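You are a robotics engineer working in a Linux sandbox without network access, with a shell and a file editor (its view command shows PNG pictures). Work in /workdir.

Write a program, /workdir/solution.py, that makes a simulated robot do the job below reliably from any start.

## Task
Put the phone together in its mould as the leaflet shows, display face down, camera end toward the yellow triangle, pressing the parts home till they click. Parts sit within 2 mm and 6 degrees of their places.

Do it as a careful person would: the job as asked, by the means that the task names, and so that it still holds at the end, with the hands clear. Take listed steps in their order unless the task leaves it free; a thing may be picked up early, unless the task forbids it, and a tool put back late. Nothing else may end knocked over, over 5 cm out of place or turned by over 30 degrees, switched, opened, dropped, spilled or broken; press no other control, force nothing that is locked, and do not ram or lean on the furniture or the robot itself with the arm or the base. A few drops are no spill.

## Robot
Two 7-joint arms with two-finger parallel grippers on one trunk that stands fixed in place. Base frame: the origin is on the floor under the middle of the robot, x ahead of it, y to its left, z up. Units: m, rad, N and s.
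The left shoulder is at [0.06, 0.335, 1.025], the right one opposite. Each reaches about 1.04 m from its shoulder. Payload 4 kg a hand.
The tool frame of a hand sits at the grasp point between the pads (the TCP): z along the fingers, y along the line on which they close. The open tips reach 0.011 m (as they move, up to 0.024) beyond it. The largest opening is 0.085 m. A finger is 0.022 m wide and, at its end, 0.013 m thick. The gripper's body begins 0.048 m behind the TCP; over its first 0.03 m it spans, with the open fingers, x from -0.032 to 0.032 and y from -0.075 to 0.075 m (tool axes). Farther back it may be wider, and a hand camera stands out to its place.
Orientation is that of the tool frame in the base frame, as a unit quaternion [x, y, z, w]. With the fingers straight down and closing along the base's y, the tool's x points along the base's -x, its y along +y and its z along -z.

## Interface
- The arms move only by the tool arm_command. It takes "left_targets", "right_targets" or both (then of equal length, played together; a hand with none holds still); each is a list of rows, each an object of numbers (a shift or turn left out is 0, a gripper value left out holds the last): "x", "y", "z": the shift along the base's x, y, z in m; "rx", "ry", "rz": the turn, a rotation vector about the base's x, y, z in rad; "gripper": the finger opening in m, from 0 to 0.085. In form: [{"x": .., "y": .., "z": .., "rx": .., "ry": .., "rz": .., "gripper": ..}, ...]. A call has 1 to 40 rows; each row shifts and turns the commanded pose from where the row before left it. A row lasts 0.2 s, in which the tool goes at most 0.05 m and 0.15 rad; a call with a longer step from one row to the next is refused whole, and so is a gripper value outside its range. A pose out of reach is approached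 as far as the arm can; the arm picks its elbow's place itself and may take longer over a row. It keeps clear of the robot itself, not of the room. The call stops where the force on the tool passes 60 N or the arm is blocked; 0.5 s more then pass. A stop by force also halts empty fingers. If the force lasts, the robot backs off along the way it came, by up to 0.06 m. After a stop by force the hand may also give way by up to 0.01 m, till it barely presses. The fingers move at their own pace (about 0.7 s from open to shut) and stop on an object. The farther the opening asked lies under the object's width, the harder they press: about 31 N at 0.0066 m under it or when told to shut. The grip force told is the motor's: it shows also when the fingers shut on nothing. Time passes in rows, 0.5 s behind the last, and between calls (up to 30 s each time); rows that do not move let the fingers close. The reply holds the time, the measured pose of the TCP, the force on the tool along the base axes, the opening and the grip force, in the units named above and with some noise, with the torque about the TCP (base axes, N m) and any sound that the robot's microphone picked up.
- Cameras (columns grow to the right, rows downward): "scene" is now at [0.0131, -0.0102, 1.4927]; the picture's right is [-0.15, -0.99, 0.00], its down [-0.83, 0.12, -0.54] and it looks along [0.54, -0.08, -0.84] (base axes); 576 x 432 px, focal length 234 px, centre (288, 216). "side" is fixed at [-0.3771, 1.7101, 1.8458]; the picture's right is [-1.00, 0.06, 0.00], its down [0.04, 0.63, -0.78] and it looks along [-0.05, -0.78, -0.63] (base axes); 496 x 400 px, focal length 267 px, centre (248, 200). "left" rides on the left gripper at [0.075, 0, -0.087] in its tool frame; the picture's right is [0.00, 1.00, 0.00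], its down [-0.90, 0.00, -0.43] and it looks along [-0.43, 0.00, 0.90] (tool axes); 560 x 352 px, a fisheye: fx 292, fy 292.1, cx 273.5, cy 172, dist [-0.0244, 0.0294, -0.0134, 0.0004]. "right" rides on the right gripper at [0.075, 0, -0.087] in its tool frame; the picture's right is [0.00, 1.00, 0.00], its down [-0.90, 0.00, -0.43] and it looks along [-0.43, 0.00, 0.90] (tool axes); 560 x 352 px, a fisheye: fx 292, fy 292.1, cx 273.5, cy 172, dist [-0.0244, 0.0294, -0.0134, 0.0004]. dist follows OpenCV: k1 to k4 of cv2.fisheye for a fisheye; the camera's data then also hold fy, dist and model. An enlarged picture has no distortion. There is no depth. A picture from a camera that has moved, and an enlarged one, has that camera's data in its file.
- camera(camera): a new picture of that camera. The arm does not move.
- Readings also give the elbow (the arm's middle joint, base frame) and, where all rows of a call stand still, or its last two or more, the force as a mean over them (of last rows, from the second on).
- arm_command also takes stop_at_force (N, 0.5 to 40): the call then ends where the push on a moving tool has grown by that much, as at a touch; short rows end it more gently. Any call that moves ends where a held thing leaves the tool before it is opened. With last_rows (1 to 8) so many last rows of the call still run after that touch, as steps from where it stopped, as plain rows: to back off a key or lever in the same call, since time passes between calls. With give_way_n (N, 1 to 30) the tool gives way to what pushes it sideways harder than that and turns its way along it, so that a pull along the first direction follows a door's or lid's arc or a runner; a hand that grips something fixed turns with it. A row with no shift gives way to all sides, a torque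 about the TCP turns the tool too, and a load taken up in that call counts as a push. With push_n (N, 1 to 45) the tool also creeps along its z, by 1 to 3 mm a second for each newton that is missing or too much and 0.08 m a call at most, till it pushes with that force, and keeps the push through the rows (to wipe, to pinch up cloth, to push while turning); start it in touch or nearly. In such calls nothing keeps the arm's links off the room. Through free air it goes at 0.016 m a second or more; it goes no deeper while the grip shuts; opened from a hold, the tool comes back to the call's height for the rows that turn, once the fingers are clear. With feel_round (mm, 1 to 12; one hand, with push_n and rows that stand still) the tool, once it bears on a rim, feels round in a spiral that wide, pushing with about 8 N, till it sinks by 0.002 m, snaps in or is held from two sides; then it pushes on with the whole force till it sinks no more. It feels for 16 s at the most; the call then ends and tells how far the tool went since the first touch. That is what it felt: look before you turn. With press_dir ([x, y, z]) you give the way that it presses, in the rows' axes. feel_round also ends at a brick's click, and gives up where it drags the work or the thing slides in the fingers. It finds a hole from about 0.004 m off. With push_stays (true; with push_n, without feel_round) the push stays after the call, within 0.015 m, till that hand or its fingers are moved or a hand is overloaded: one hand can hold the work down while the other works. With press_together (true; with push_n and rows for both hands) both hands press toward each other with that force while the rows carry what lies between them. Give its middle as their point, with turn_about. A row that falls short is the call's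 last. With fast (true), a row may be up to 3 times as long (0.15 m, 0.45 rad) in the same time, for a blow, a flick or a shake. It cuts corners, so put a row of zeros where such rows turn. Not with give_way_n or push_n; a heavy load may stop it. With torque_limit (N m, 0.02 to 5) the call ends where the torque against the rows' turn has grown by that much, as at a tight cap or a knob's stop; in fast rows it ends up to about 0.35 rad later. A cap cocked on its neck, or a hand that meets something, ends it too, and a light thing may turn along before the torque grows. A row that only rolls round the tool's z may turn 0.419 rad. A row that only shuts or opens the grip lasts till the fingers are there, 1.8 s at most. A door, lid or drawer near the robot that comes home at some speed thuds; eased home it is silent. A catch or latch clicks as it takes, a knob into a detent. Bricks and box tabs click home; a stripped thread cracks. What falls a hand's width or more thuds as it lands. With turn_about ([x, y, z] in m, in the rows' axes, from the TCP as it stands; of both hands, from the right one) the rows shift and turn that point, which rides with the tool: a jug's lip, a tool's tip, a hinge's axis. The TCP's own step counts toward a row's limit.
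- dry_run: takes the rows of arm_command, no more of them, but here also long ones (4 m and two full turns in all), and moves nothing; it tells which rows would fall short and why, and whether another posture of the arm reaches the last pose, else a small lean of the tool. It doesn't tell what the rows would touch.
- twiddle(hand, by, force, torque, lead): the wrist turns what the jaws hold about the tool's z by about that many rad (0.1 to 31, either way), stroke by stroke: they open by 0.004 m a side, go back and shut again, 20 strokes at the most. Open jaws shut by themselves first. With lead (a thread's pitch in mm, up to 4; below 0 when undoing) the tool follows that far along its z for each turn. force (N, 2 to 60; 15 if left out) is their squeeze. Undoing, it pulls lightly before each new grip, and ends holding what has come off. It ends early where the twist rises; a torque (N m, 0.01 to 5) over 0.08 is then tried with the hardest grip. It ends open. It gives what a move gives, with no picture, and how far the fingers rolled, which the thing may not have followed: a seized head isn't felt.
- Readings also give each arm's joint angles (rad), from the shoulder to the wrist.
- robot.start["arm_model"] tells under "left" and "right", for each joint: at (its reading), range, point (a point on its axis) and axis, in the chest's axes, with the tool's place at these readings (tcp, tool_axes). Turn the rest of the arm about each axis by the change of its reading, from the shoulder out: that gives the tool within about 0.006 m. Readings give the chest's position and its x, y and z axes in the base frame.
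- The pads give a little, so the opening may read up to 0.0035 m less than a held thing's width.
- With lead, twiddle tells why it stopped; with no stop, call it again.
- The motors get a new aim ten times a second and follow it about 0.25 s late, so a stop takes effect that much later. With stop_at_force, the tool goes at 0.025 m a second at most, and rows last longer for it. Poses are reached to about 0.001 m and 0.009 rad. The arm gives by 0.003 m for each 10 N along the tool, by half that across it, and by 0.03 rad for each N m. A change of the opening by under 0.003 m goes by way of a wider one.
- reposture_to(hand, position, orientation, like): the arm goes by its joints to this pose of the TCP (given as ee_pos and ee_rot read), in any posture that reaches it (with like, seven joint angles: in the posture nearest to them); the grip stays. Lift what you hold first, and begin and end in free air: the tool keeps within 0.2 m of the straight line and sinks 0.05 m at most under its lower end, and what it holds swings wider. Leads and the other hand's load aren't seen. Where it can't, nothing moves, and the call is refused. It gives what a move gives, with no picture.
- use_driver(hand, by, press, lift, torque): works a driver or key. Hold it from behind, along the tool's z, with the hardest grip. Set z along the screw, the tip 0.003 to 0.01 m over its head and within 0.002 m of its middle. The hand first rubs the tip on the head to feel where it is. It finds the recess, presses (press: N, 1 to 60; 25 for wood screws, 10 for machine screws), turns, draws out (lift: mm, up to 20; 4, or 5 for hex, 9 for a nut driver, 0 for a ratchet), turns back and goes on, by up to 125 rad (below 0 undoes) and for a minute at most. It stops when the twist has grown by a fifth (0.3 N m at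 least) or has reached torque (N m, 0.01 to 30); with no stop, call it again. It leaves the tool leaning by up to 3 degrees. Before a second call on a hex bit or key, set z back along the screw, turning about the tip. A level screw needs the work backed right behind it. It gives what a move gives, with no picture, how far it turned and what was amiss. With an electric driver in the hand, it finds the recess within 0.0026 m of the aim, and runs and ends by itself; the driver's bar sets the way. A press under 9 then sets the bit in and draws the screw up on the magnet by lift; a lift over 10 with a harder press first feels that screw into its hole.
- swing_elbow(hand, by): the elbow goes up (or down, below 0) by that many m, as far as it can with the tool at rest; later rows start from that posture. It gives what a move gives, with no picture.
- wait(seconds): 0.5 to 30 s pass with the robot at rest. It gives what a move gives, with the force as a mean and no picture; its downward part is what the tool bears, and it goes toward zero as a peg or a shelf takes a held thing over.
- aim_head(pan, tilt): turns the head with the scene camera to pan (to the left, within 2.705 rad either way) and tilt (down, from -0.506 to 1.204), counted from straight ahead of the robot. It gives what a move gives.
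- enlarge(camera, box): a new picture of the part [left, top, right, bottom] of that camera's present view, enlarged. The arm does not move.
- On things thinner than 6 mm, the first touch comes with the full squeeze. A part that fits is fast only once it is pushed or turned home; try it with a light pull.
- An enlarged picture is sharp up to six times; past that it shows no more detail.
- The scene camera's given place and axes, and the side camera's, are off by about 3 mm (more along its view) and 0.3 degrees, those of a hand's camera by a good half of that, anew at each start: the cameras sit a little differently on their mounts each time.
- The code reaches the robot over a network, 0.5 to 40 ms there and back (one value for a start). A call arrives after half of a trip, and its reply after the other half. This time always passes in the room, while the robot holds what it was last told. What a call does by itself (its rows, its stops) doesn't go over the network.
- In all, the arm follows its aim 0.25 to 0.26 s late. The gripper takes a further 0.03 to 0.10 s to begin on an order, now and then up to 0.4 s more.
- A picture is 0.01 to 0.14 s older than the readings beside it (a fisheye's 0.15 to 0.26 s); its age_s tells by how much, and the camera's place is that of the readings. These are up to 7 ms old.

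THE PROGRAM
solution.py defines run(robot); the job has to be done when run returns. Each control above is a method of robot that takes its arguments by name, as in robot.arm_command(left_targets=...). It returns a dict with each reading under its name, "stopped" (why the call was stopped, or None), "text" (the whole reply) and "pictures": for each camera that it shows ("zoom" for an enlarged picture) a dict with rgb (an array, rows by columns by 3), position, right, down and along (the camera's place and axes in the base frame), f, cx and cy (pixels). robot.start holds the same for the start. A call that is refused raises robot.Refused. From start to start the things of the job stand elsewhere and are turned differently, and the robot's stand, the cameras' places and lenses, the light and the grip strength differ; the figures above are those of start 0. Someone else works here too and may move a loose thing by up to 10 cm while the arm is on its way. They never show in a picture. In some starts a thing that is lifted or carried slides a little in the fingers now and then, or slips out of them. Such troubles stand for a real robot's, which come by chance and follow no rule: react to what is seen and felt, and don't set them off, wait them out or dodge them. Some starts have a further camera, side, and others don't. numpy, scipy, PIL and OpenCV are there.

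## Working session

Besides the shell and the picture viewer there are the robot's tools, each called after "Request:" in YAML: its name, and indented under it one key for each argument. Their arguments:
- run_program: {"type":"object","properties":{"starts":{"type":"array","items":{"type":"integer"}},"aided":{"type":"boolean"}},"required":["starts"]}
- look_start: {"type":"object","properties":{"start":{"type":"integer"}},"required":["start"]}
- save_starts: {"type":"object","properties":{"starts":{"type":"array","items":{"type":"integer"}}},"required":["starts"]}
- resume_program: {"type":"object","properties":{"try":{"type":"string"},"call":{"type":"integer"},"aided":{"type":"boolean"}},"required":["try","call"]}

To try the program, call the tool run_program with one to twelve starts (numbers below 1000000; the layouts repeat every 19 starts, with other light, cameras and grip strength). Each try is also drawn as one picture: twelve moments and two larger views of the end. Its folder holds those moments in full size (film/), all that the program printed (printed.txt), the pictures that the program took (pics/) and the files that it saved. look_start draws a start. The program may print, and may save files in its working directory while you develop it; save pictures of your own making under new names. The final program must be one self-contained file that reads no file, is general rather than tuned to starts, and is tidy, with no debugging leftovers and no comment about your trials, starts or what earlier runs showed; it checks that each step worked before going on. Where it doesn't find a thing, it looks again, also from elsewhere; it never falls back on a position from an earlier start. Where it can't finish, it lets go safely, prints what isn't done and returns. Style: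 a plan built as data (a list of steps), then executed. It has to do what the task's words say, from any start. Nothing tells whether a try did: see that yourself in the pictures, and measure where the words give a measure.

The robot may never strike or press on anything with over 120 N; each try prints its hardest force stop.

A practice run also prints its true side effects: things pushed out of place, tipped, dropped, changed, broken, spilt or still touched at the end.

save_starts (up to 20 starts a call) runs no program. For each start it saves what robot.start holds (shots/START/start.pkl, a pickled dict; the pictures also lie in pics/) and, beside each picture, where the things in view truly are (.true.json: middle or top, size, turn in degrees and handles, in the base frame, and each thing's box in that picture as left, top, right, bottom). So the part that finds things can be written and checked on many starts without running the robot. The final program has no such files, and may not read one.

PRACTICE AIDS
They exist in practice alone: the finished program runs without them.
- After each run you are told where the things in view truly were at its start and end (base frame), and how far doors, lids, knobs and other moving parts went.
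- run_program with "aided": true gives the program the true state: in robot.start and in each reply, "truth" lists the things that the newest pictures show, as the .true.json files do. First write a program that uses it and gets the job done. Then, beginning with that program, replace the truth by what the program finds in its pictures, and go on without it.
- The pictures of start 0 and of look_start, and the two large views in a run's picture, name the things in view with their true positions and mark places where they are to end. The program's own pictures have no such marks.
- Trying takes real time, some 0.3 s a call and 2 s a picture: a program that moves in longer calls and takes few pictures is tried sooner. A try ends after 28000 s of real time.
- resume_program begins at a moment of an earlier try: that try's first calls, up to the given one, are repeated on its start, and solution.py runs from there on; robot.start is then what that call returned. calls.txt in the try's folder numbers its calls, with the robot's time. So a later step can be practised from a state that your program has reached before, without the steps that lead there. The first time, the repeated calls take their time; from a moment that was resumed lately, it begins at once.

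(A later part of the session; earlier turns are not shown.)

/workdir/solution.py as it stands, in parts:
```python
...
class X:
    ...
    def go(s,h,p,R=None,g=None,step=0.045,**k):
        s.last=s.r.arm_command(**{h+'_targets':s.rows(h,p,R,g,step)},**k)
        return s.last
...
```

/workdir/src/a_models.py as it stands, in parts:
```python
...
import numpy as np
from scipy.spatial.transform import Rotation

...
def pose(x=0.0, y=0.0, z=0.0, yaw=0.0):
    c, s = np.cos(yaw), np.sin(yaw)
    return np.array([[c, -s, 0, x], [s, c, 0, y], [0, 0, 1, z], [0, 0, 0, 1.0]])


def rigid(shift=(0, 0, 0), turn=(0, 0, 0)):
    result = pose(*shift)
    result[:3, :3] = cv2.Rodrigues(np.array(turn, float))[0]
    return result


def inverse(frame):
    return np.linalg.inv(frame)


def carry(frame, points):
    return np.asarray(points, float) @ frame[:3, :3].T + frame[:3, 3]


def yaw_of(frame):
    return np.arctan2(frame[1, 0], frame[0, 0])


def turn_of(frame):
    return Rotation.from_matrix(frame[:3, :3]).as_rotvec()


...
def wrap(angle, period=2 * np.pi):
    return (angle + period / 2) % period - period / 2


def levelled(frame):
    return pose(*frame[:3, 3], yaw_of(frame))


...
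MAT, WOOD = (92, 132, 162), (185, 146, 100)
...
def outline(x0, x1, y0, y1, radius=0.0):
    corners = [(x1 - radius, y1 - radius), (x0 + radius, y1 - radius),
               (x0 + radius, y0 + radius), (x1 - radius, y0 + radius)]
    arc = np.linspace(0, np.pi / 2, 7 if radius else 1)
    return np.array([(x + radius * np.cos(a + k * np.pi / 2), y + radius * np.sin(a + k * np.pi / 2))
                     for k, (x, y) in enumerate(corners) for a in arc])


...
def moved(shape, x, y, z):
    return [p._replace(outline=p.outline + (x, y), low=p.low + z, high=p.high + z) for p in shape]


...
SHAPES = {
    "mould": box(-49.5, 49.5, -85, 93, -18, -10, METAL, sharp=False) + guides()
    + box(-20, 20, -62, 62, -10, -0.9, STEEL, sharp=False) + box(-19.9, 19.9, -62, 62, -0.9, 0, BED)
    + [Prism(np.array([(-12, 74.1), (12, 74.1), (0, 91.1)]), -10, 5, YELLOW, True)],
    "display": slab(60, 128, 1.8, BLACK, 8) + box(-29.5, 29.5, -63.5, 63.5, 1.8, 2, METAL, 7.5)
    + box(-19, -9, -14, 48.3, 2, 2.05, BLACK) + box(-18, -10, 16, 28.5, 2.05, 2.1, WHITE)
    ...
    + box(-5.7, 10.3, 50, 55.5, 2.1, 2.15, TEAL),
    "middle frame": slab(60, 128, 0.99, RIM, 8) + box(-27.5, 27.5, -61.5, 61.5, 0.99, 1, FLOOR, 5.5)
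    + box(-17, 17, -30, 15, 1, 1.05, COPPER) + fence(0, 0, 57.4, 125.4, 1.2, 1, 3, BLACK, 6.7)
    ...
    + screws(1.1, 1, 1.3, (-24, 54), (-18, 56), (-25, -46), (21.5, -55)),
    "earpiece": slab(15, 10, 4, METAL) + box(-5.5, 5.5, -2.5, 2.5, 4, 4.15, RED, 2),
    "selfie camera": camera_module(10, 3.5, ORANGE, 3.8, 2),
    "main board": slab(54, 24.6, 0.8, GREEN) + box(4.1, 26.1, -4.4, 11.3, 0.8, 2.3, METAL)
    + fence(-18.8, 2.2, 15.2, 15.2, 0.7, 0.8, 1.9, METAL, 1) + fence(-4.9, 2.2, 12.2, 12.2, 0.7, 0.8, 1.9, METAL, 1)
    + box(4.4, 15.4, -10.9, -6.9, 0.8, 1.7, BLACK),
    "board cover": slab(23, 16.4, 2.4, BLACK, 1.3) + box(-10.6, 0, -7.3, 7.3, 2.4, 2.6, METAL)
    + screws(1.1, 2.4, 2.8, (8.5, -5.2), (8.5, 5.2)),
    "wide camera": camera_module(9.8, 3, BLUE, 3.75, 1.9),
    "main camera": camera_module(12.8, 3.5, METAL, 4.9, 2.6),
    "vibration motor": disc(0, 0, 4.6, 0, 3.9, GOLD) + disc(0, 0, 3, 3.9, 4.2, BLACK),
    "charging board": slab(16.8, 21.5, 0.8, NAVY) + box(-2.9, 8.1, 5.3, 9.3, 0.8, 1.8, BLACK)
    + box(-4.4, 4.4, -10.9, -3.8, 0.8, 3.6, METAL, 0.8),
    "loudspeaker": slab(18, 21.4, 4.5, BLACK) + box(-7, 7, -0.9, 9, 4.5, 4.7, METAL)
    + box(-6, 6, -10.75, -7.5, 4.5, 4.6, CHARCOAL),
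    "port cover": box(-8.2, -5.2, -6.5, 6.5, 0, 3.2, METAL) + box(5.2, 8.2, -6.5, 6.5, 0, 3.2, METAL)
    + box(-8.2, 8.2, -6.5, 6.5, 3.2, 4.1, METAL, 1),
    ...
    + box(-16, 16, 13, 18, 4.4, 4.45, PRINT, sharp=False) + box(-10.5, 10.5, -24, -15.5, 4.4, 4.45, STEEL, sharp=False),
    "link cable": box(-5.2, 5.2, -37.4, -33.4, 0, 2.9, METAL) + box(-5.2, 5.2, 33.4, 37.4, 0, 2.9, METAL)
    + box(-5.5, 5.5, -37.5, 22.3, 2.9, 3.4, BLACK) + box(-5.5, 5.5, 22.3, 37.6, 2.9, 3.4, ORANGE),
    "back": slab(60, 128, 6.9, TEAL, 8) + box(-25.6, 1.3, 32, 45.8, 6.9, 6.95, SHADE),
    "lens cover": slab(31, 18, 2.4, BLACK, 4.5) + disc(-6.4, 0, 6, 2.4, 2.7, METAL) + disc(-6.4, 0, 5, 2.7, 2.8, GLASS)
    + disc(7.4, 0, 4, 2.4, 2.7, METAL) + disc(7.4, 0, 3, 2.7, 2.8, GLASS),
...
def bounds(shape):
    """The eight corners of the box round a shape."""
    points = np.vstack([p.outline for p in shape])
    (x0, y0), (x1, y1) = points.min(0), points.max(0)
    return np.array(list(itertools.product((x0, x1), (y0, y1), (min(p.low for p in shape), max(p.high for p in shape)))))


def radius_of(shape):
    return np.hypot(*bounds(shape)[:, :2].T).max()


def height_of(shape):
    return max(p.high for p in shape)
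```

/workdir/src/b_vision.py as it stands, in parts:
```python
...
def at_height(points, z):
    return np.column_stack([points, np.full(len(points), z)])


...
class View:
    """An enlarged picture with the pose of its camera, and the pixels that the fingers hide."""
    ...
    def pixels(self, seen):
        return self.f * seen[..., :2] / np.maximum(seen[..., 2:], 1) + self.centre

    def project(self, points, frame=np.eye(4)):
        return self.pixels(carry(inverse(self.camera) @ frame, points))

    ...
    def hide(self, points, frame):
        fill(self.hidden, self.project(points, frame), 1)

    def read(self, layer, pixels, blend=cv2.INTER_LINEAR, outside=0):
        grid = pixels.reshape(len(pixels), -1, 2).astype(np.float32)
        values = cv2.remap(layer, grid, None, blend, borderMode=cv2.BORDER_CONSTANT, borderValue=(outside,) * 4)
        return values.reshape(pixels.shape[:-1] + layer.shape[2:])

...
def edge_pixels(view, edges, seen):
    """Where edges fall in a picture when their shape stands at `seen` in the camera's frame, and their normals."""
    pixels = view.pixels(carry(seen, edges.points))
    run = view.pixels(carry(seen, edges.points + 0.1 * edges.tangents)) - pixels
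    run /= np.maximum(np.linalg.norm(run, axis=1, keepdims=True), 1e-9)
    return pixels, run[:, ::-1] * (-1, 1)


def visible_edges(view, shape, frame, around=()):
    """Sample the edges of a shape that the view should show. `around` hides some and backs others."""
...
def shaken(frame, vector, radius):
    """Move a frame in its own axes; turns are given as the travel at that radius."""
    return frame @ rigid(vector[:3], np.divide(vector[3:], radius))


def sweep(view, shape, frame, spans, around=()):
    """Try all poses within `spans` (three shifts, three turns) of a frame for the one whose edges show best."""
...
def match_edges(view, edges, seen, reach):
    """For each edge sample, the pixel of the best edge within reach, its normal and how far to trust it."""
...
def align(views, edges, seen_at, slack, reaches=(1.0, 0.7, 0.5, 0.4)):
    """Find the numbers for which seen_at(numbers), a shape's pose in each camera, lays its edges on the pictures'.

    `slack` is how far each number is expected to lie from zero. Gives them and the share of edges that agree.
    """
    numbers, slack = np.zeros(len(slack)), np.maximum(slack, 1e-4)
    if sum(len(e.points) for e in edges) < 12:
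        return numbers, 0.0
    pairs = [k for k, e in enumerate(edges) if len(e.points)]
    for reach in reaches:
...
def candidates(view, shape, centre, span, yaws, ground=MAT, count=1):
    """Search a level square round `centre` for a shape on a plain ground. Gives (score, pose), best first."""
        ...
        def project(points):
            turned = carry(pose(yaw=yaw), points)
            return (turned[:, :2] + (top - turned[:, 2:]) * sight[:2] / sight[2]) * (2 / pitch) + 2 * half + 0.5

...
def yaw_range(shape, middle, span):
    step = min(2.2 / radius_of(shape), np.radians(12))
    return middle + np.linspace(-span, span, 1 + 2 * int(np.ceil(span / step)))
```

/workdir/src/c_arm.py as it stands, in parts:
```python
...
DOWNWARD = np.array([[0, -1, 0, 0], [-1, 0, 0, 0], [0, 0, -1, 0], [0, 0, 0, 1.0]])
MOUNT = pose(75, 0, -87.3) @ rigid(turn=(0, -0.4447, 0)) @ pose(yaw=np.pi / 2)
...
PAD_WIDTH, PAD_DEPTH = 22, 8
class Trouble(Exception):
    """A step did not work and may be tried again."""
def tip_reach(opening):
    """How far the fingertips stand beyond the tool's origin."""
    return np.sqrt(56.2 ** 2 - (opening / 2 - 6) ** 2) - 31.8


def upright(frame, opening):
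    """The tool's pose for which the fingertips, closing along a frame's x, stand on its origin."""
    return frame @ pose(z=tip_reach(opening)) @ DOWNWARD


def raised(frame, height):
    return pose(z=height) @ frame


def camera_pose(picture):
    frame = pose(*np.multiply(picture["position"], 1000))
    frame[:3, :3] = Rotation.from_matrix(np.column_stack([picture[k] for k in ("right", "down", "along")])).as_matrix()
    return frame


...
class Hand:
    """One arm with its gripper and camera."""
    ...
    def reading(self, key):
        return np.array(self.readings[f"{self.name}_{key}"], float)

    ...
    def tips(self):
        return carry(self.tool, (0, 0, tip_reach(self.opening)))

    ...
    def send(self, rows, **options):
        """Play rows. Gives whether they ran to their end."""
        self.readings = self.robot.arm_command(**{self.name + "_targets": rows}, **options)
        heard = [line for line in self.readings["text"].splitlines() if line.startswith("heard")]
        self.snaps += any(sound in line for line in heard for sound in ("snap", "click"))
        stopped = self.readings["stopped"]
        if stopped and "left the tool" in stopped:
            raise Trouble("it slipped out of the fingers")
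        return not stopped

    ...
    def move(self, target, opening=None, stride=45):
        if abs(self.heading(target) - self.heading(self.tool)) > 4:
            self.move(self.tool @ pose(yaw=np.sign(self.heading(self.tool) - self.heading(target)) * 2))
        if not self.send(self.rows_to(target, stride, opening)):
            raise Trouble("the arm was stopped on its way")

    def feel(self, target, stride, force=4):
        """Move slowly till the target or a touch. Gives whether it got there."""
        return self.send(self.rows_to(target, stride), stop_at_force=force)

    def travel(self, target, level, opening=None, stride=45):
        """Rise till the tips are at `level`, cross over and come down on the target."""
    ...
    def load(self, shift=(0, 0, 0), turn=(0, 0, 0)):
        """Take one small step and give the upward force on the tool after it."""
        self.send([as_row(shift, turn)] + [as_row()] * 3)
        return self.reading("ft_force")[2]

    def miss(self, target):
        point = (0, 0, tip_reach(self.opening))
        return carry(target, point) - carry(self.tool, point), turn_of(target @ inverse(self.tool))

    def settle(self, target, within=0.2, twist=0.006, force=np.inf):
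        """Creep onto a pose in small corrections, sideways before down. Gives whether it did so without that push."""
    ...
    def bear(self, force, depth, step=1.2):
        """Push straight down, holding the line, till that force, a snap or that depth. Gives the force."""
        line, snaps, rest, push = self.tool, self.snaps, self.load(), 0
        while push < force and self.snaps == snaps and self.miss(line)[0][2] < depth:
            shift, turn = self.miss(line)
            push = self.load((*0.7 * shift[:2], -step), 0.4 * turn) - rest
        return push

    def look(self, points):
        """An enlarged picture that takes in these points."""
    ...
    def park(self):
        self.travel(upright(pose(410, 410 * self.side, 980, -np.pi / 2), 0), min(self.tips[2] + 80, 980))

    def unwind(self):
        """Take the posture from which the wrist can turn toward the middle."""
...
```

```bash
cd /workdir && sed -i 's/^from scipy.spatial.transform import Rotation/from scipy.optimize import least_squares\nfrom scipy.spatial.transform import Rotation/' src/a_models.py && cat > src/d_job.py <<'E'
# ------------------------------------------------------------------ the plan

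# A grip or a press names a place on the part (x, y) and whether the fingers close along its x or its y.
# A grip adds the height of the fingertips over the part's underside and the width between the pads.
Grip = namedtuple("Grip", "along x y tip width")
Press = namedtuple("Press", "along x y")
Step = namedtuple("Step", "part seat symmetry grip presses")

PLAN = [
    Step("display", (0, 0, 0), 1, Grip("x", 0, 0, -2, 60), []),
    Step("middle frame", (0, 0, 2), 1, Grip("x", 0, 0, -1.2, 60), [Press("x", 0, -4)]),
    Step("selfie camera", (14.5, 56, 3), 4, Grip("x", 0, 0, 1, 10), [Press("x", 0, 0)]),
    Step("earpiece", (0, 56, 3), 2, Grip("y", -3, 0, 1.3, 10), [Press("y", -3, 0)]),
    Step("main board", (0, 36.75, 3), 1, Grip("x", 0, -1, -1.2, 54), [Press("x", 2, -1), Press("x", 12, -1)]),
    Step("wide camera", (-4.9, 38.9, 3.8), 4, Grip("x", 0, 0, 0.7, 9.8), [Press("x", 0, 0)]),
    Step("main camera", (-18.8, 38.9, 3.8), 4, Grip("y", -3.2, 0, 0.9, 12.8), [Press("y", -3, 0)]),
    Step("board cover", (15.1, 40.2, 5.3), 1, Grip("y", 0.5, 0, 0, 16.4), [Press("y", 0.5, 0)]),
    Step("vibration motor", (22.3, -44, 3), 0, Grip("x", 0, 0, 1.2, 9.2), [Press("x", 0, 0)]),
    Step("charging board", (7.2, -50.1, 3), 1, Grip("x", 0, -10.5, 1.2, 8.8), [Press("x", 0, -5)]),
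    Step("loudspeaker", (-12.2, -50.1, 3), 1, Grip("y", 0, 0, 1.6, 21.4), [Press("y", 0, 0)]),
    Step("port cover", (7.2, -54.4, 3.8), 2, Grip("y", 1.5, 0, 1.4, 13), [Press("x", 0, 0)]),
    Step("battery", (0, -7.4, 3), 1, Grip("x", 0, 0, 1.5, 44), [Press("x", 0, 0)]),
    Step("link cable", (9.85, -7.5, 4.8), 1, Grip("x", 0, 0, 1.7, 11), [Press("x", 0, 0), Press("x", 0, 26), Press("x", 0, -26)]),
    Step("back", (0, 0, 3), 1, Grip("x", 0, 0, 2, 60), [Press("x", 0, 0), Press("x", 0, 30), Press("x", 0, -30)]),
    Step("lens cover", (-12.35, 38.9, 10), 1, Grip("y", 0, 0, 0, 18), [Press("y", 0, 0)]),
]

BENCH = 758      # rough height of the mould's bed, to aim the first looks
STAND = -5       # the parts' stands, over the bed
CLEAR = 24       # the fingertips cross the bench this high over the bed
SQUEEZE = 2.5    # the fingers are sent this far inside a part's width
PUSH = 22        # the most that a part is pressed with, N


# ------------------------------------------------------------------ the work


def highest(shape, footprint):
    """The top of what a shape has under a convex footprint."""
    footprint = cv2.convexHull(np.float32(footprint[:, :2]))
    return max((p.high for p in shape if cv2.intersectConvexConvex(np.float32(p.outline), footprint)[0] > 0.05), default=-np.inf)


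def locate(view, shape, guess, span, turn, ground=MAT):
    """Find a level shape near a guess in one view. Gives how well its colours match, and the fit of its edges."""
    score, frame = candidates(view, shape, guess[:3, 3], span, yaw_range(shape, yaw_of(guess), turn), ground)[0]
    frame = sweep(view, shape, frame, (1.6, 1.6, 0, 0, 0, 1.4))
    return score, refine([view], shape, frame, (2, 2, 0, 0, 0, 2))


def triangulate(views, frames, shape):
    """Lift or lower the poses that two views found on one level till they meet. Gives the pose and the gap left."""
    tops = [carry(frame, (0, 0, height_of(shape) / 2)) for frame in frames]
    slopes = [(top - view.camera[:3, 3]) / (top - view.camera[:3, 3])[2] for top, view in zip(tops, views)]
    apart = slopes[0] - slopes[1]
    lift = (tops[1] - tops[0])[:2] @ apart[:2] / (apart @ apart)
    return pose(*slopes[1] * lift) @ frames[1], np.linalg.norm((tops[1] - tops[0] - lift * apart)[:2])


def aimed(point, heading, lean, distance):
    """The tool's pose from which its camera looks at a point, leaning that far from the vertical."""
    camera = pose(*point, heading) @ DOWNWARD @ rigid(turn=(0, -lean, 0)) @ pose(z=-distance, yaw=np.pi / 2)
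    return camera @ inverse(MOUNT)


class Work:
    """What is known of the bench, and the things that the hands do on it."""

    def __init__(self, robot):
        self.robot = robot
        self.hands = [Hand(robot, "left"), Hand(robot, "right")]
        self.hand = self.hands[0]
        self.moulds, self.overviews, self.grains = {}, [], {}
        self.play, self.built = np.eye(4), []

    @property
    def mould(self):
        return self.moulds[self.hand.name]

    @property
    def phone(self):
        return self.mould @ self.play

    @property
    def level(self):
        return self.mould[2, 3] + CLEAR

    def use(self, hand):
        if hand is not self.hand:
            self.hand.park()
            self.hand = hand

    def scene(self, x=0, y=0, z=0):
        """The mould with what is built so far, as seen from a seat."""
        return moved(SHAPES["mould"] + self.built, -x, -y, -z)

    def fingers_at(self, place, frame, z, opening):
        turn = self.hand.side * np.pi / 2 * (place.along == "y")
        return upright(frame @ pose(place.x, place.y, z, turn), opening)

    # finding the mould

    def prepare(self):
        for hand in self.hands:
            hand.park()
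            hand.unwind()
        for guess in self.mould_guesses():
            try:
                for hand in self.hands:
                    self.use(hand)
                    guess = self.moulds[hand.name] = self.measure_mould(guess)
                    self.overviews += self.survey([carry(guess, (-145 * hand.side, y, STAND)) for y in (-45, 85)])
                return
            except Trouble as trouble:
                print("mould:", trouble)
        raise Trouble("the mould was not found")

    def mould_guesses(self):
        shape = SHAPES["mould"]
        for pan in (0, 0.4, -0.4):
            self.robot.aim_head(pan=pan, tilt=0.94)
            rows, columns = self.robot.start["pictures"]["scene"]["rgb"].shape[:2]
            box = [int(size * share) for share in (0.34, 0.66) for size in (columns, rows)]
            picture = self.robot.enlarge(camera="scene", box=box)["pictures"]["zoom"]
            view = View(picture, camera_pose(picture))
            middle = view.camera[:3, 3] + view.camera[:3, 2] * (BENCH - view.camera[2, 3]) / view.camera[2, 2]
            for _, guess in candidates(view, shape, middle, 260, yaw_range(shape, -np.pi / 2, 0.7), WOOD, 2):
                yield guess

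    def measure_mould(self, guess):
        """Touch the bed for its height, then fit the mould and the camera's seat on the hand to several views."""
        hand, shape, views, fits = self.hand, SHAPES["mould"], [], []
        for heading, lean, y in ((0, 0.45, 0), (0, 0.8, 10), (1, 0.45, 0), (1, 0.75, -30), (1.6, 0.45, 0)):
            hand.travel(aimed(carry(guess, (0, y, 0)), yaw_of(guess) + heading * hand.side * np.pi / 2, lean, 215), guess[2, 3] + 50, 85)
            views.append(hand.look(carry(guess, outline(-40, 40, -75, 95) @ np.eye(2, 3))))
            if not fits:
                guess = self.touch_bed(locate(views[0], shape, guess, 30, 0.12, WOOD)[1])
            fits.append(locate(views[-1], shape, guess, 15, 0.06, WOOD)[1])
            guess = fits[0].pose
        corners, mount = bounds(shape) * 0.6, MOUNT

        def apply(numbers):
            return shaken(mount, numbers[:6], 150), shaken(guess, (*numbers[6:8], 0, 0, 0, numbers[8]), 70)

        def seen_at(numbers):
            seat, mould = apply(numbers)
            return [inverse(view.tool @ seat) @ mould for view in views]

        def misses(numbers):
            return np.concatenate([(view.pixels(carry(seen, corners)) - view.project(corners, fit.pose)).ravel() * fit.support
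                                   for view, fit, seen in zip(views, fits, seen_at(numbers))] + [numbers[:6]])

        mount, guess = apply(least_squares(misses, np.zeros(9), loss="soft_l1", f_scale=2).x)
        for reaches in ((2, 1.5, 1), (1, 0.7, 0.5, 0.4)):
            for view in views:
                view.camera = view.tool @ mount
            numbers, support = align(views, [visible_edges(view, shape, guess) for view in views], seen_at,
                                     (1.5, 1.5, 1.5, 0.6, 0.6, 0.6, 5, 5, 5), reaches)
            mount, guess = apply(numbers)
        if support < 0.55:
            raise Trouble("its edges do not fit the pictures")
        hand.mount = mount
        return guess

    def touch_bed(self, fit):
        if fit.support < 0.35:
            raise Trouble("it is not where it seemed to be")
        hand = self.hand
        hand.travel(upright(raised(fit.pose, 20), 0), fit.pose[2, 3] + 30, 0)
        if hand.feel(upright(raised(fit.pose, -12), 0), 1, 3) or hand.bear(4, 3, 0.8) < 4:
            raise Trouble("its bed was not felt")
        return raised(fit.pose, hand.tips[2] - fit.pose[2, 3])

    # finding a part

    def survey(self, points):
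        """Overviews of the bench round these points."""
        overviews = []
        for point in points:
            self.hand.travel(aimed(point, yaw_of(self.mould), 0.45, 270), self.level + 40, 85)
            overviews.append((self.hand, point, self.hand.look(point + outline(-105, 105, -105, 105) @ np.eye(2, 3))))
        return overviews

    def guesses(self, step):
        """Where a part may lie, likeliest first, as (hand, pose, colour of the ground)."""
        shape = SHAPES[step.part]
        found = [(score, hand, frame) for hand, point, view in self.overviews
                 for score, frame in candidates(view, shape, point, 110, yaw_range(shape, yaw_of(self.mould), 0.25), MAT, 2)]
        for score, hand, frame in sorted(found, key=lambda entry: -entry[0])[:2]:
            yield hand, frame, MAT

    def inspect(self, step, guess, ground):
        """Measure a part from the side and then from just above it."""
        hand, shape, grip = self.hand, SHAPES[step.part], step.grip
        views, frames, opening = [], [], grip.width + 12
        for aside in (1, 0):
            above = self.fingers_at(grip, guess, self.level - guess[2, 3], opening)
            inward = np.sign(carry(inverse(above), self.mould[:3, 3])[1])
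            hand.travel(above @ pose(-45 * aside, 55 * aside * inward, -20 * aside), self.level, opening)
            views.append(hand.look(carry(guess, bounds(shape) + np.sign(bounds(shape)) * (12, 12, 0))))
            score, fit = locate(views[-1], shape, guess, 16, 0.15, ground)
            if score < 0.4:
                raise Trouble("it is not where it was seen")
            guess = fit.pose
            frames.append(guess)
        frame, gap = triangulate(views, frames, shape)
        if abs(frame[2, 3] - self.mould[2, 3] - STAND) < 2:
            frame = raised(frame, self.mould[2, 3] + STAND - frame[2, 3])
            fit = refine(views[1:], shape, frames[1] if abs(frames[1][2, 3] - frame[2, 3]) < 0.5 else frame, (2, 2, 0, 0, 0, 2))
        else:
            fit = refine(views, shape, frame, (2, 2, 2, 0.3, 0.3, 2))
        if gap > 2 or fit.support < 0.5:
            raise Trouble("its edges do not fit the pictures")
        return self.oriented(step, fit.pose)

    def oriented(self, step, frame):
        """Of the poses in which a part looks the same, take the one most in line with the kit."""
        grain = self.grains.setdefault(self.hand.name, yaw_of(frame))
        turn = yaw_of(frame) - grain
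        return frame @ pose(yaw=(wrap(turn, 2 * np.pi / step.symmetry) if step.symmetry else 0) - turn)

    def find(self, step):
        for hand, guess, ground in self.guesses(step):
            self.use(hand)
            try:
                return self.inspect(step, self.oriented(step, guess) if not step.symmetry else guess, ground)
            except Trouble as trouble:
                print(f"{step.part}: {trouble}")
        raise Trouble("it was not found")

    # moving a part

    def pick(self, step, frame):
        """Take a part and lift it. Gives its pose in the tool's frame."""
        hand, grip = self.hand, step.grip
        target = self.fingers_at(grip, frame, grip.tip, grip.width)
        hand.move(raised(target, self.level - frame[2, 3] - grip.tip), grip.width + 5)
        if not (hand.feel(raised(target, 2), 4) and hand.settle(target, 0.3, 0.012, force=3.5)):
            raise Trouble("the fingers met something on the way down")
        hand.grip(grip.width - SQUEEZE)
        held = inverse(hand.tool) @ frame
        if abs(hand.opening - grip.width) > 1.4:
            raise Trouble("the fingers did not close on it")
        held[1, 3] -= carry(held, (grip.x * (grip.along == "y"), grip.y * (grip.along == "x"), 0))[1]
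        hand.move(raised(hand.tool, 4), stride=2)
        hand.move(raised(hand.tool, self.level - hand.tips[2]), stride=8)
        return self.in_hand(step, held)[0]

    def in_hand(self, step, held, around=()):
        """Look at the held part. Gives its pose in the tool's frame, and the view."""
        hand, shape = self.hand, SHAPES[step.part]
        view = hand.look(carry(hand.tool @ held, bounds(shape) + np.sign(bounds(shape)) * (16, 16, 0)))
        spans = (0.4, 4) if step.grip.along == "x" else (4, 0.4)
        frame = sweep(view, shape, view.tool @ held, (*spans, 0, 0, 0, 0.7 * bool(step.symmetry)), around)
        fit = refine([view], shape, frame, (1, 1, 0.03, 0.03, 0.03, 0.5 * bool(step.symmetry)), around)
        if fit.support < 0.4:
            raise Trouble("it is not seen between the fingers")
        return inverse(view.tool) @ fit.pose, view

    def register(self, view, shape, frame):
        """Measure where the phone lies in a view, leaving out the pixels that a part covers."""
        if self.built:
            hidden = view.hidden.copy()
            view.hide(bounds(shape) + np.sign(bounds(shape)) * (0.3, 0.3, 0), frame)
            fit = refine([view], self.built, self.phone, (0.5, 0.5, 0, 0, 0, 0.3), SHAPES["mould"])
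            view.hidden = hidden
            if fit.support > 0.4:
                self.play = inverse(self.mould) @ fit.pose

    def seat_of(self, step):
        return self.phone @ pose(*step.seat)

    def drop_of(self, step, held):
        """How high over its seat a part has to be let go, for the fingers to stay clear."""
        tool, width = pose(*step.seat) @ inverse(held), step.grip.width
        pads = [outline(-PAD_WIDTH / 2 - 0.3, PAD_WIDTH / 2 + 0.3, *sorted(sign * (width / 2 + np.array([-0.4, PAD_DEPTH + 1]))))
                for sign in (-1, 1)]
        floor = max(highest(self.scene(), carry(tool, at_height(pad, tip_reach(width)))) for pad in pads)
        return max(floor + 0.4 - carry(tool, (0, 0, tip_reach(width)))[2], 0)

    def lay(self, step, held):
        """Carry the held part over its seat, line it up by sight, lower it and let go."""
        hand, shape, twist = self.hand, SHAPES[step.part], max(0.2 / radius_of(SHAPES[step.part]), 0.003)

        def over(height):
            return raised(self.seat_of(step), height) @ inverse(held)

        hand.travel(over(9), self.level, stride=25)
        height = 9
        for _ in range(4):
            held, view = self.in_hand(step, held, self.scene(*np.add(step.seat, (0, 0, height))))
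            self.register(view, shape, view.tool @ held)
            drop = self.drop_of(step, held)
            if height < 9 and np.abs(hand.miss(over(height))[0][:2]).max() < 0.6:
                if hand.settle(over(drop), 0.15, twist, force=2.5) or hand.miss(over(drop))[0][2] > -0.6:
                    break
            height = max(drop, 2.8)
            hand.settle(over(height), 0.2, twist, force=2.5)
        hand.grip(step.grip.width + 1.5)
        hand.move(raised(hand.tool, 7), stride=3)

    def examine(self, step):
        """Look at a part that lies at its seat. Gives its pose there, counted from the seat."""
        hand, shape, around = self.hand, SHAPES[step.part], self.scene(*step.seat)
        opening = step.grip.width + 16
        hand.travel(self.fingers_at(step.grip, self.seat_of(step), height_of(shape) + 14, opening), self.mould[2, 3] + 14, opening)
        view = hand.look(carry(self.seat_of(step), bounds(shape) + np.sign(bounds(shape)) * (16, 16, 0)))
        turn = bool(step.symmetry)
        frame = sweep(view, shape, self.seat_of(step), (2.8, 2.8, 0, 0, 0, 1.4 * turn), around)
        self.register(view, shape, frame)
        fit = refine([view], shape, frame, (1, 1, 0.1, 0.3, 0.3, turn), around)
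        if fit.support < 0.4:
            raise Trouble("it does not lie at its seat")
        return inverse(self.seat_of(step)) @ fit.pose

    def press(self, step, spot, lies):
        """Press on a part with the shut fingertips. Gives whether it clicked."""
        hand, snaps = self.hand, self.hand.snaps
        closed = pose(spot.x, spot.y, 0, np.pi / 2 * (spot.along == "y"))
        top = highest(SHAPES[step.part], carry(closed, at_height(outline(-PAD_DEPTH, PAD_DEPTH, -PAD_WIDTH / 2, PAD_WIDTH / 2), 0)))
        target = self.fingers_at(spot, self.seat_of(step) @ levelled(lies), top, 0)
        hand.move(raised(target, 12), 0)
        hand.grip(0)
        hand.feel(raised(target, 3), 3)
        hand.settle(raised(target, 1.5), 0.35, 0.02, force=2.5)
        hand.bear(PUSH, 5)
        hand.move(raised(hand.tool, 14), stride=4)
        return hand.snaps > snaps

    def install(self, step):
        snaps = sum(hand.snaps for hand in self.hands)
        self.lay(step, self.pick(step, self.find(step)))
        lies = self.examine(step)
        for spot in step.presses:
            if sum(hand.snaps for hand in self.hands) == snaps:
                self.press(step, spot, lies)
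                lies = self.examine(step)
        self.built += moved(SHAPES[step.part], *step.seat)


def run(robot):
    work = Work(robot)
    work.prepare()
    for step in PLAN:
        work.install(step)
    work.hand.park()
E
cat > src/dev.py <<'E'


# ================= development hooks =================
import pickle, time, os, traceback
np.set_printoptions(precision=2, suppress=True, linewidth=200)
DEV = dict(n=0, calls=0, step='', views=[], work=None, truth=None)
def _overlay(v, shape, frame, around=(), size=420):
    im = np.ascontiguousarray(v.rgb[:, :, ::-1]).copy(); e = visible_edges(v, shape, frame, around)
    im[v.hidden > 0] = im[v.hidden > 0] * 0.8 + (0, 0, 30)
    k = size / im.shape[0]; im = cv2.resize(im, None, fx=k, fy=k, interpolation=cv2.INTER_AREA)
    if len(e.points):
        seen = inverse(v.camera) @ frame; px, n = edge_pixels(v, e, seen); f, nn, tr = match_edges(v, e, seen, 0.4)
        for p, q, n_, t, cc in zip(px, f, nn, tr, e.contrast):
            ok = abs((p - q) @ n_) < 0.3 and t > 0.15; u = (p + 0.5) * k - 0.5
            cv2.circle(im, (int(u[0] * 16), int(u[1] * 16)), 8, ((0, 255, 0) if cc.any() else (255, 255, 0)) if ok else (0, 0, 255), -1, cv2.LINE_AA, 4)
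    return np.ascontiguousarray(im[::-1, ::-1][:size, :size])
_vinit = View.__init__
def _v(self, picture, camera, tool=None):
    _vinit(self, picture, camera, tool); self.rgb = picture['rgb']; self.call = DEV['calls']
    DEV['views'].append(dict(call=self.call, step=DEV['step'], f=self.f, cx=picture['cx'], cy=picture['cy'], camera=camera, tool=tool,
                             w=DEV['work'].hand.opening, hand=DEV['work'].hand.name, fits=[]))
    self.meta = DEV['views'][-1]
View.__init__ = _v
_refine = refine
def refine(views, shape, frame, slack, around=()):
    fit = _refine(views, shape, frame, slack, around)
    name = next((n for n, s in SHAPES.items() if s is shape), 'phone'); who = traceback.extract_stack()[-2].name
    views[-1].meta['fits'].append((who, name, frame, fit.pose, fit.support))
    im = _overlay(views[-1], shape, fit.pose, around); DEV['n'] += 1
    cv2.putText(im, f"{DEV['n']} c{views[-1].call} {who} {name} {fit.support:.2f}", (3, 14), 0, 0.5, (255, 255, 255), 1, cv2.LINE_AA)
    cv2.imwrite(f"ov{DEV['n']:03d}.jpg", im)
    w = DEV['work']; ref = w.moulds.get(w.hand.name, np.eye(4)); d = inverse(ref) @ fit.pose; m = inverse(frame) @ fit.pose
    print(f"    ov{DEV['n']} {who} {name} s={fit.support:.2f} at {d[:3,3]} deg {np.degrees(turn_of(d))} moved {m[:3,3]}")
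    return fit
_locate = locate
def locate(*a, **k):
    r = _locate(*a, **k); print(f'      score {r[0]:.2f}'); return r
def _where(h):
    w = DEV['work']; ref = w.phone if w.hand.name in w.moulds else np.eye(4)
    return f"tips {carry(inverse(ref), h.tips)} w={h.opening:.1f} gf={h.reading('finger_force')} F={h.reading('ft_force')}"
def _wrap(cls, name, after):
    f = getattr(cls, name)
    def g(self, *a, **k):
        c = DEV['calls']; r = f(self, *a, **k); print(f"  [{DEV['calls']}] {name}({DEV['calls']-c}):", after(self, r, *a, **k)); return r
    setattr(cls, name, g)
_wrap(Hand, 'settle', lambda s, r, t, *a, **k: f'{r} miss {s.miss(t)[0]} {s.miss(t)[1]*1000} ' + _where(s))
_wrap(Hand, 'bear', lambda s, r, *a, **k: f'{r:.1f} snaps {s.snaps} ' + _where(s))
_wrap(Hand, 'grip', lambda s, r, *a, **k: _where(s))
_wrap(Work, 'measure_mould', lambda s, r, *a: f'{r[:3,3]} {np.degrees(yaw_of(r)):.2f} mount {(inverse(MOUNT)@s.hand.mount)[:3,3]} {turn_of(inverse(MOUNT)@s.hand.mount)*1000}')
_wrap(Work, 'examine', lambda s, r, *a, **k: f'LIES {r[:3,3]} deg {np.degrees(turn_of(r))}')
_wrap(Work, 'drop_of', lambda s, r, *a: f'{r:.2f}')
class Spy:
    def __init__(s, r): s._r = r; s.start = r.start; s.Refused = r.Refused
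    def __getattr__(s, n):
        f = getattr(s._r, n)
        def g(**k):
            DEV['calls'] += 1; r = f(**k)
            if r.get('truth'): DEV['truth'] = r['truth']
            extra = [t[:110] for t in r['text'].split('\n') if t and not t.startswith(('time_s', 'left', 'right', 'chest', 'head '))]
            if extra and n != 'enlarge': print(f"  [{DEV['calls']}] {n}", extra)
            if n == 'arm_command' and traceback.extract_stack()[-4].name == 'bear':
                h = DEV['work'].hand; h.readings = r; print('        ', _where(h))
            return r
        return g
_init = Work.__init__
def _i(self, robot):
    DEV['work'] = self; _init(self, robot)
Work.__init__ = _i
_install = Work.install
def _dump(w):
    return dict(calls=DEV['calls'], moulds=w.moulds, grains=w.grains, play=w.play, hand=w.hand.name, mounts=[h.mount for h in w.hands],
                overviews=[(h.name, p, v.rgb, v.f, v.centre, v.camera, v.tool, v.hidden) for h, p, v in w.overviews])
def _inst(self, step):
    k = PLAN.index(step)
    if k < FIRST: self.built += moved(SHAPES[step.part], *step.seat); return
    if k > LAST: return
    DEV['step'] = step.part; t = time.time(); c = DEV['calls']
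    print(f"== {k} {step.part} (call {DEV['calls']})"); pickle.dump(_dump(self), open(f'state{k}.pkl', 'wb'))
    try: return _install(self, step)
    finally:
        print(f"== done {step.part} calls {DEV['calls']-c} real {time.time()-t:.0f}s"); pickle.dump(DEV['views'], open('views.pkl', 'wb'))
        pickle.dump(_dump(self), open(f'state{k+1}.pkl', 'wb'))
Work.install = _inst
if RESUME:
    def _prep(self):
        s = pickle.load(open(RESUME + f'/state{FIRST}.pkl', 'rb')); by = {h.name: h for h in self.hands}
        self.moulds, self.grains, self.play, self.hand = s['moulds'], s['grains'], s['play'], by[s['hand']]; DEV['calls'] = s['calls']
        for h, m in zip(self.hands, s['mounts']): h.mount = m
        for n, p, rgb, f, c, cam, tool, hid in s['overviews']:
            v = View(dict(rgb=rgb, f=f, cx=c[0], cy=c[1]), cam, tool); v.hidden = hid; self.overviews.append((by[n], p, v))
    Work.prepare = _prep
    _hinit = Hand.__init__
    def _hi(self, robot, name):
        if 'left' not in robot.start.get('pictures', {}) or 'right' not in robot.start['pictures']:
            robot.start['pictures'] = pickle.load(open('/workdir/shots/0/start.pkl', 'rb'))['pictures']
        _hinit(self, robot, name)
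    Hand.__init__ = _hi
_run = run
def run(robot):
    import sys, io
    out = sys.stdout; sys.stdout = open('log.txt', 'w', buffering=1)
    try: _run(Spy(robot))
    except Exception: traceback.print_exc(file=sys.stdout)
    finally:
        sys.stdout.close(); sys.stdout = out; pickle.dump(DEV['views'], open('views.pkl', 'wb'))
        L = open('log.txt').read().split('\n')
        print('\n'.join([l[:150] for l in L if l and not l.startswith((' ', '=='))][-14:] + [l for l in L if l.startswith('==')][-1:]))
E
cat > build.sh <<'E'
#!/bin/bash
# build.sh final | build.sh dev [first last resume_dir]
cd /workdir
cat src/a_models.py src/b_vision.py src/c_arm.py src/d_job.py > solution.py
if [ "$1" = dev ]; then
  printf '\nFIRST, LAST, RESUME = %s, %s, "%s"\n' "${2:-0}" "${3:-99}" "${4:+/workdir/runs/$4}" >> solution.py
  cat src/dev.py >> solution.py
fi
python3 -c "import ast;ast.parse(open('solution.py').read())" && wc -l solution.py
E
cat > tmp/ov.py <<'E'
import sys,cv2,glob,numpy as np
d=glob.glob(f'/workdir/runs/{int(sys.argv[1]):03d}_*')[0]; ids=[]
for a in sys.argv[2:]:
    ids+=list(range(int(a.split('-')[0]),int(a.split('-')[-1])+1))
ims=[cv2.imread(f'{d}/ov{i:03d}.jpg') for i in ids]; ims=[i for i in ims if i is not None]
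n=min(4,len(ims))
while len(ims)%n: ims.append(ims[0]*0)
cv2.imwrite('/workdir/tmp/m.png',np.vstack([np.hstack(ims[i:i+n]) for i in range(0,len(ims),n)]))
E
chmod +x build.sh; ./build.sh dev 0 4
```

```text
1049 solution.py
```

Request:
run_program:
  starts: [0]
  aided: true

```text
start 0: the program ran to its end; ended at 604 s after 448 calls; force stops 0; side effects: ph main board is still touched; picture: runs/010_start0/film.png
truly, at the start (base frame, m): cleaned display middle [0.438, 0.174, 0.754], turned -89.0 degrees; earpiece middle [0.421, -0.223, 0.755], turned -89.0 degrees; selfie camera middle [0.469, -0.222, 0.755], turned -89.0 degrees; vibration motor middle [0.517, -0.221, 0.755], turned -89.0 degrees; middle frame middle [0.439, 0.084, 0.755], turned -89.0 degrees; main board middle [0.548, 0.175, 0.754], turned -89.0 degrees; board cover middle [0.549, 0.085, 0.754], turned -89.0 degrees; small battery middle [0.622, 0.176, 0.755], turned -89.0 degrees; link cable middle [0.623, 0.086, 0.755], turned -89.0 degrees; phone back middle [0.463, -0.132, 0.756], turned -89.0 degrees; charging board middle [0.583, -0.116, 0.755], turned -89.0 degrees; main camera middle [0.584, -0.174, 0.755], turned -89.0 degrees; wide camera middle [0.585, -0.232, 0.755], turned -89.0 degrees; loudspeaker middle [0.647, -0.115, 0.755], turned -89.0 degrees; port cover middle [0.648, -0.173, 0.755], turned -89.0 degrees; lens cover middle [0.649, -0.231, 0.754], turned -89.0 degrees
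truly, at the end (base frame, m): cleaned display middle [0.505, -0.015, 0.759], turned -90.0 degrees; earpiece middle [0.56, -0.016, 0.764], turned -90.0 degrees; selfie camera middle [0.56, -0.03, 0.764], turned -90.0 degrees; vibration motor middle [0.517, -0.221, 0.755], turned -89.0 degrees; middle frame middle [0.505, -0.015, 0.762], turned -90.0 degrees; main board middle [0.548, 0.175, 0.755], turned -89.0 degrees; board cover middle [0.549, 0.085, 0.754], turned -89.0 degrees; small battery middle [0.622, 0.176, 0.755], turned -89.0 degrees; link cable middle [0.623, 0.086, 0.755], turned -89.0 degrees; phone back middle [0.463, -0.132, 0.756], turned -89.0 degrees; charging board middle [0.583, -0.116, 0.755], turned -89.0 degrees; main camera middle [0.584, -0.174, 0.755], turned -89.0 degrees; wide camera middle [0.585, -0.232, 0.755], turned -89.0 degrees; loudspeaker middle [0.647, -0.115, 0.755], turned -89.0 degrees; port cover middle [0.648, -0.173, 0.755], turned -89.0 degrees; lens cover middle [0.649, -0.231, 0.754], turned -89.0 degrees
Traceback (most recent call last):
<run_path>.Trouble: the fingers did not close on it
== done main board calls 25 real 39s
```

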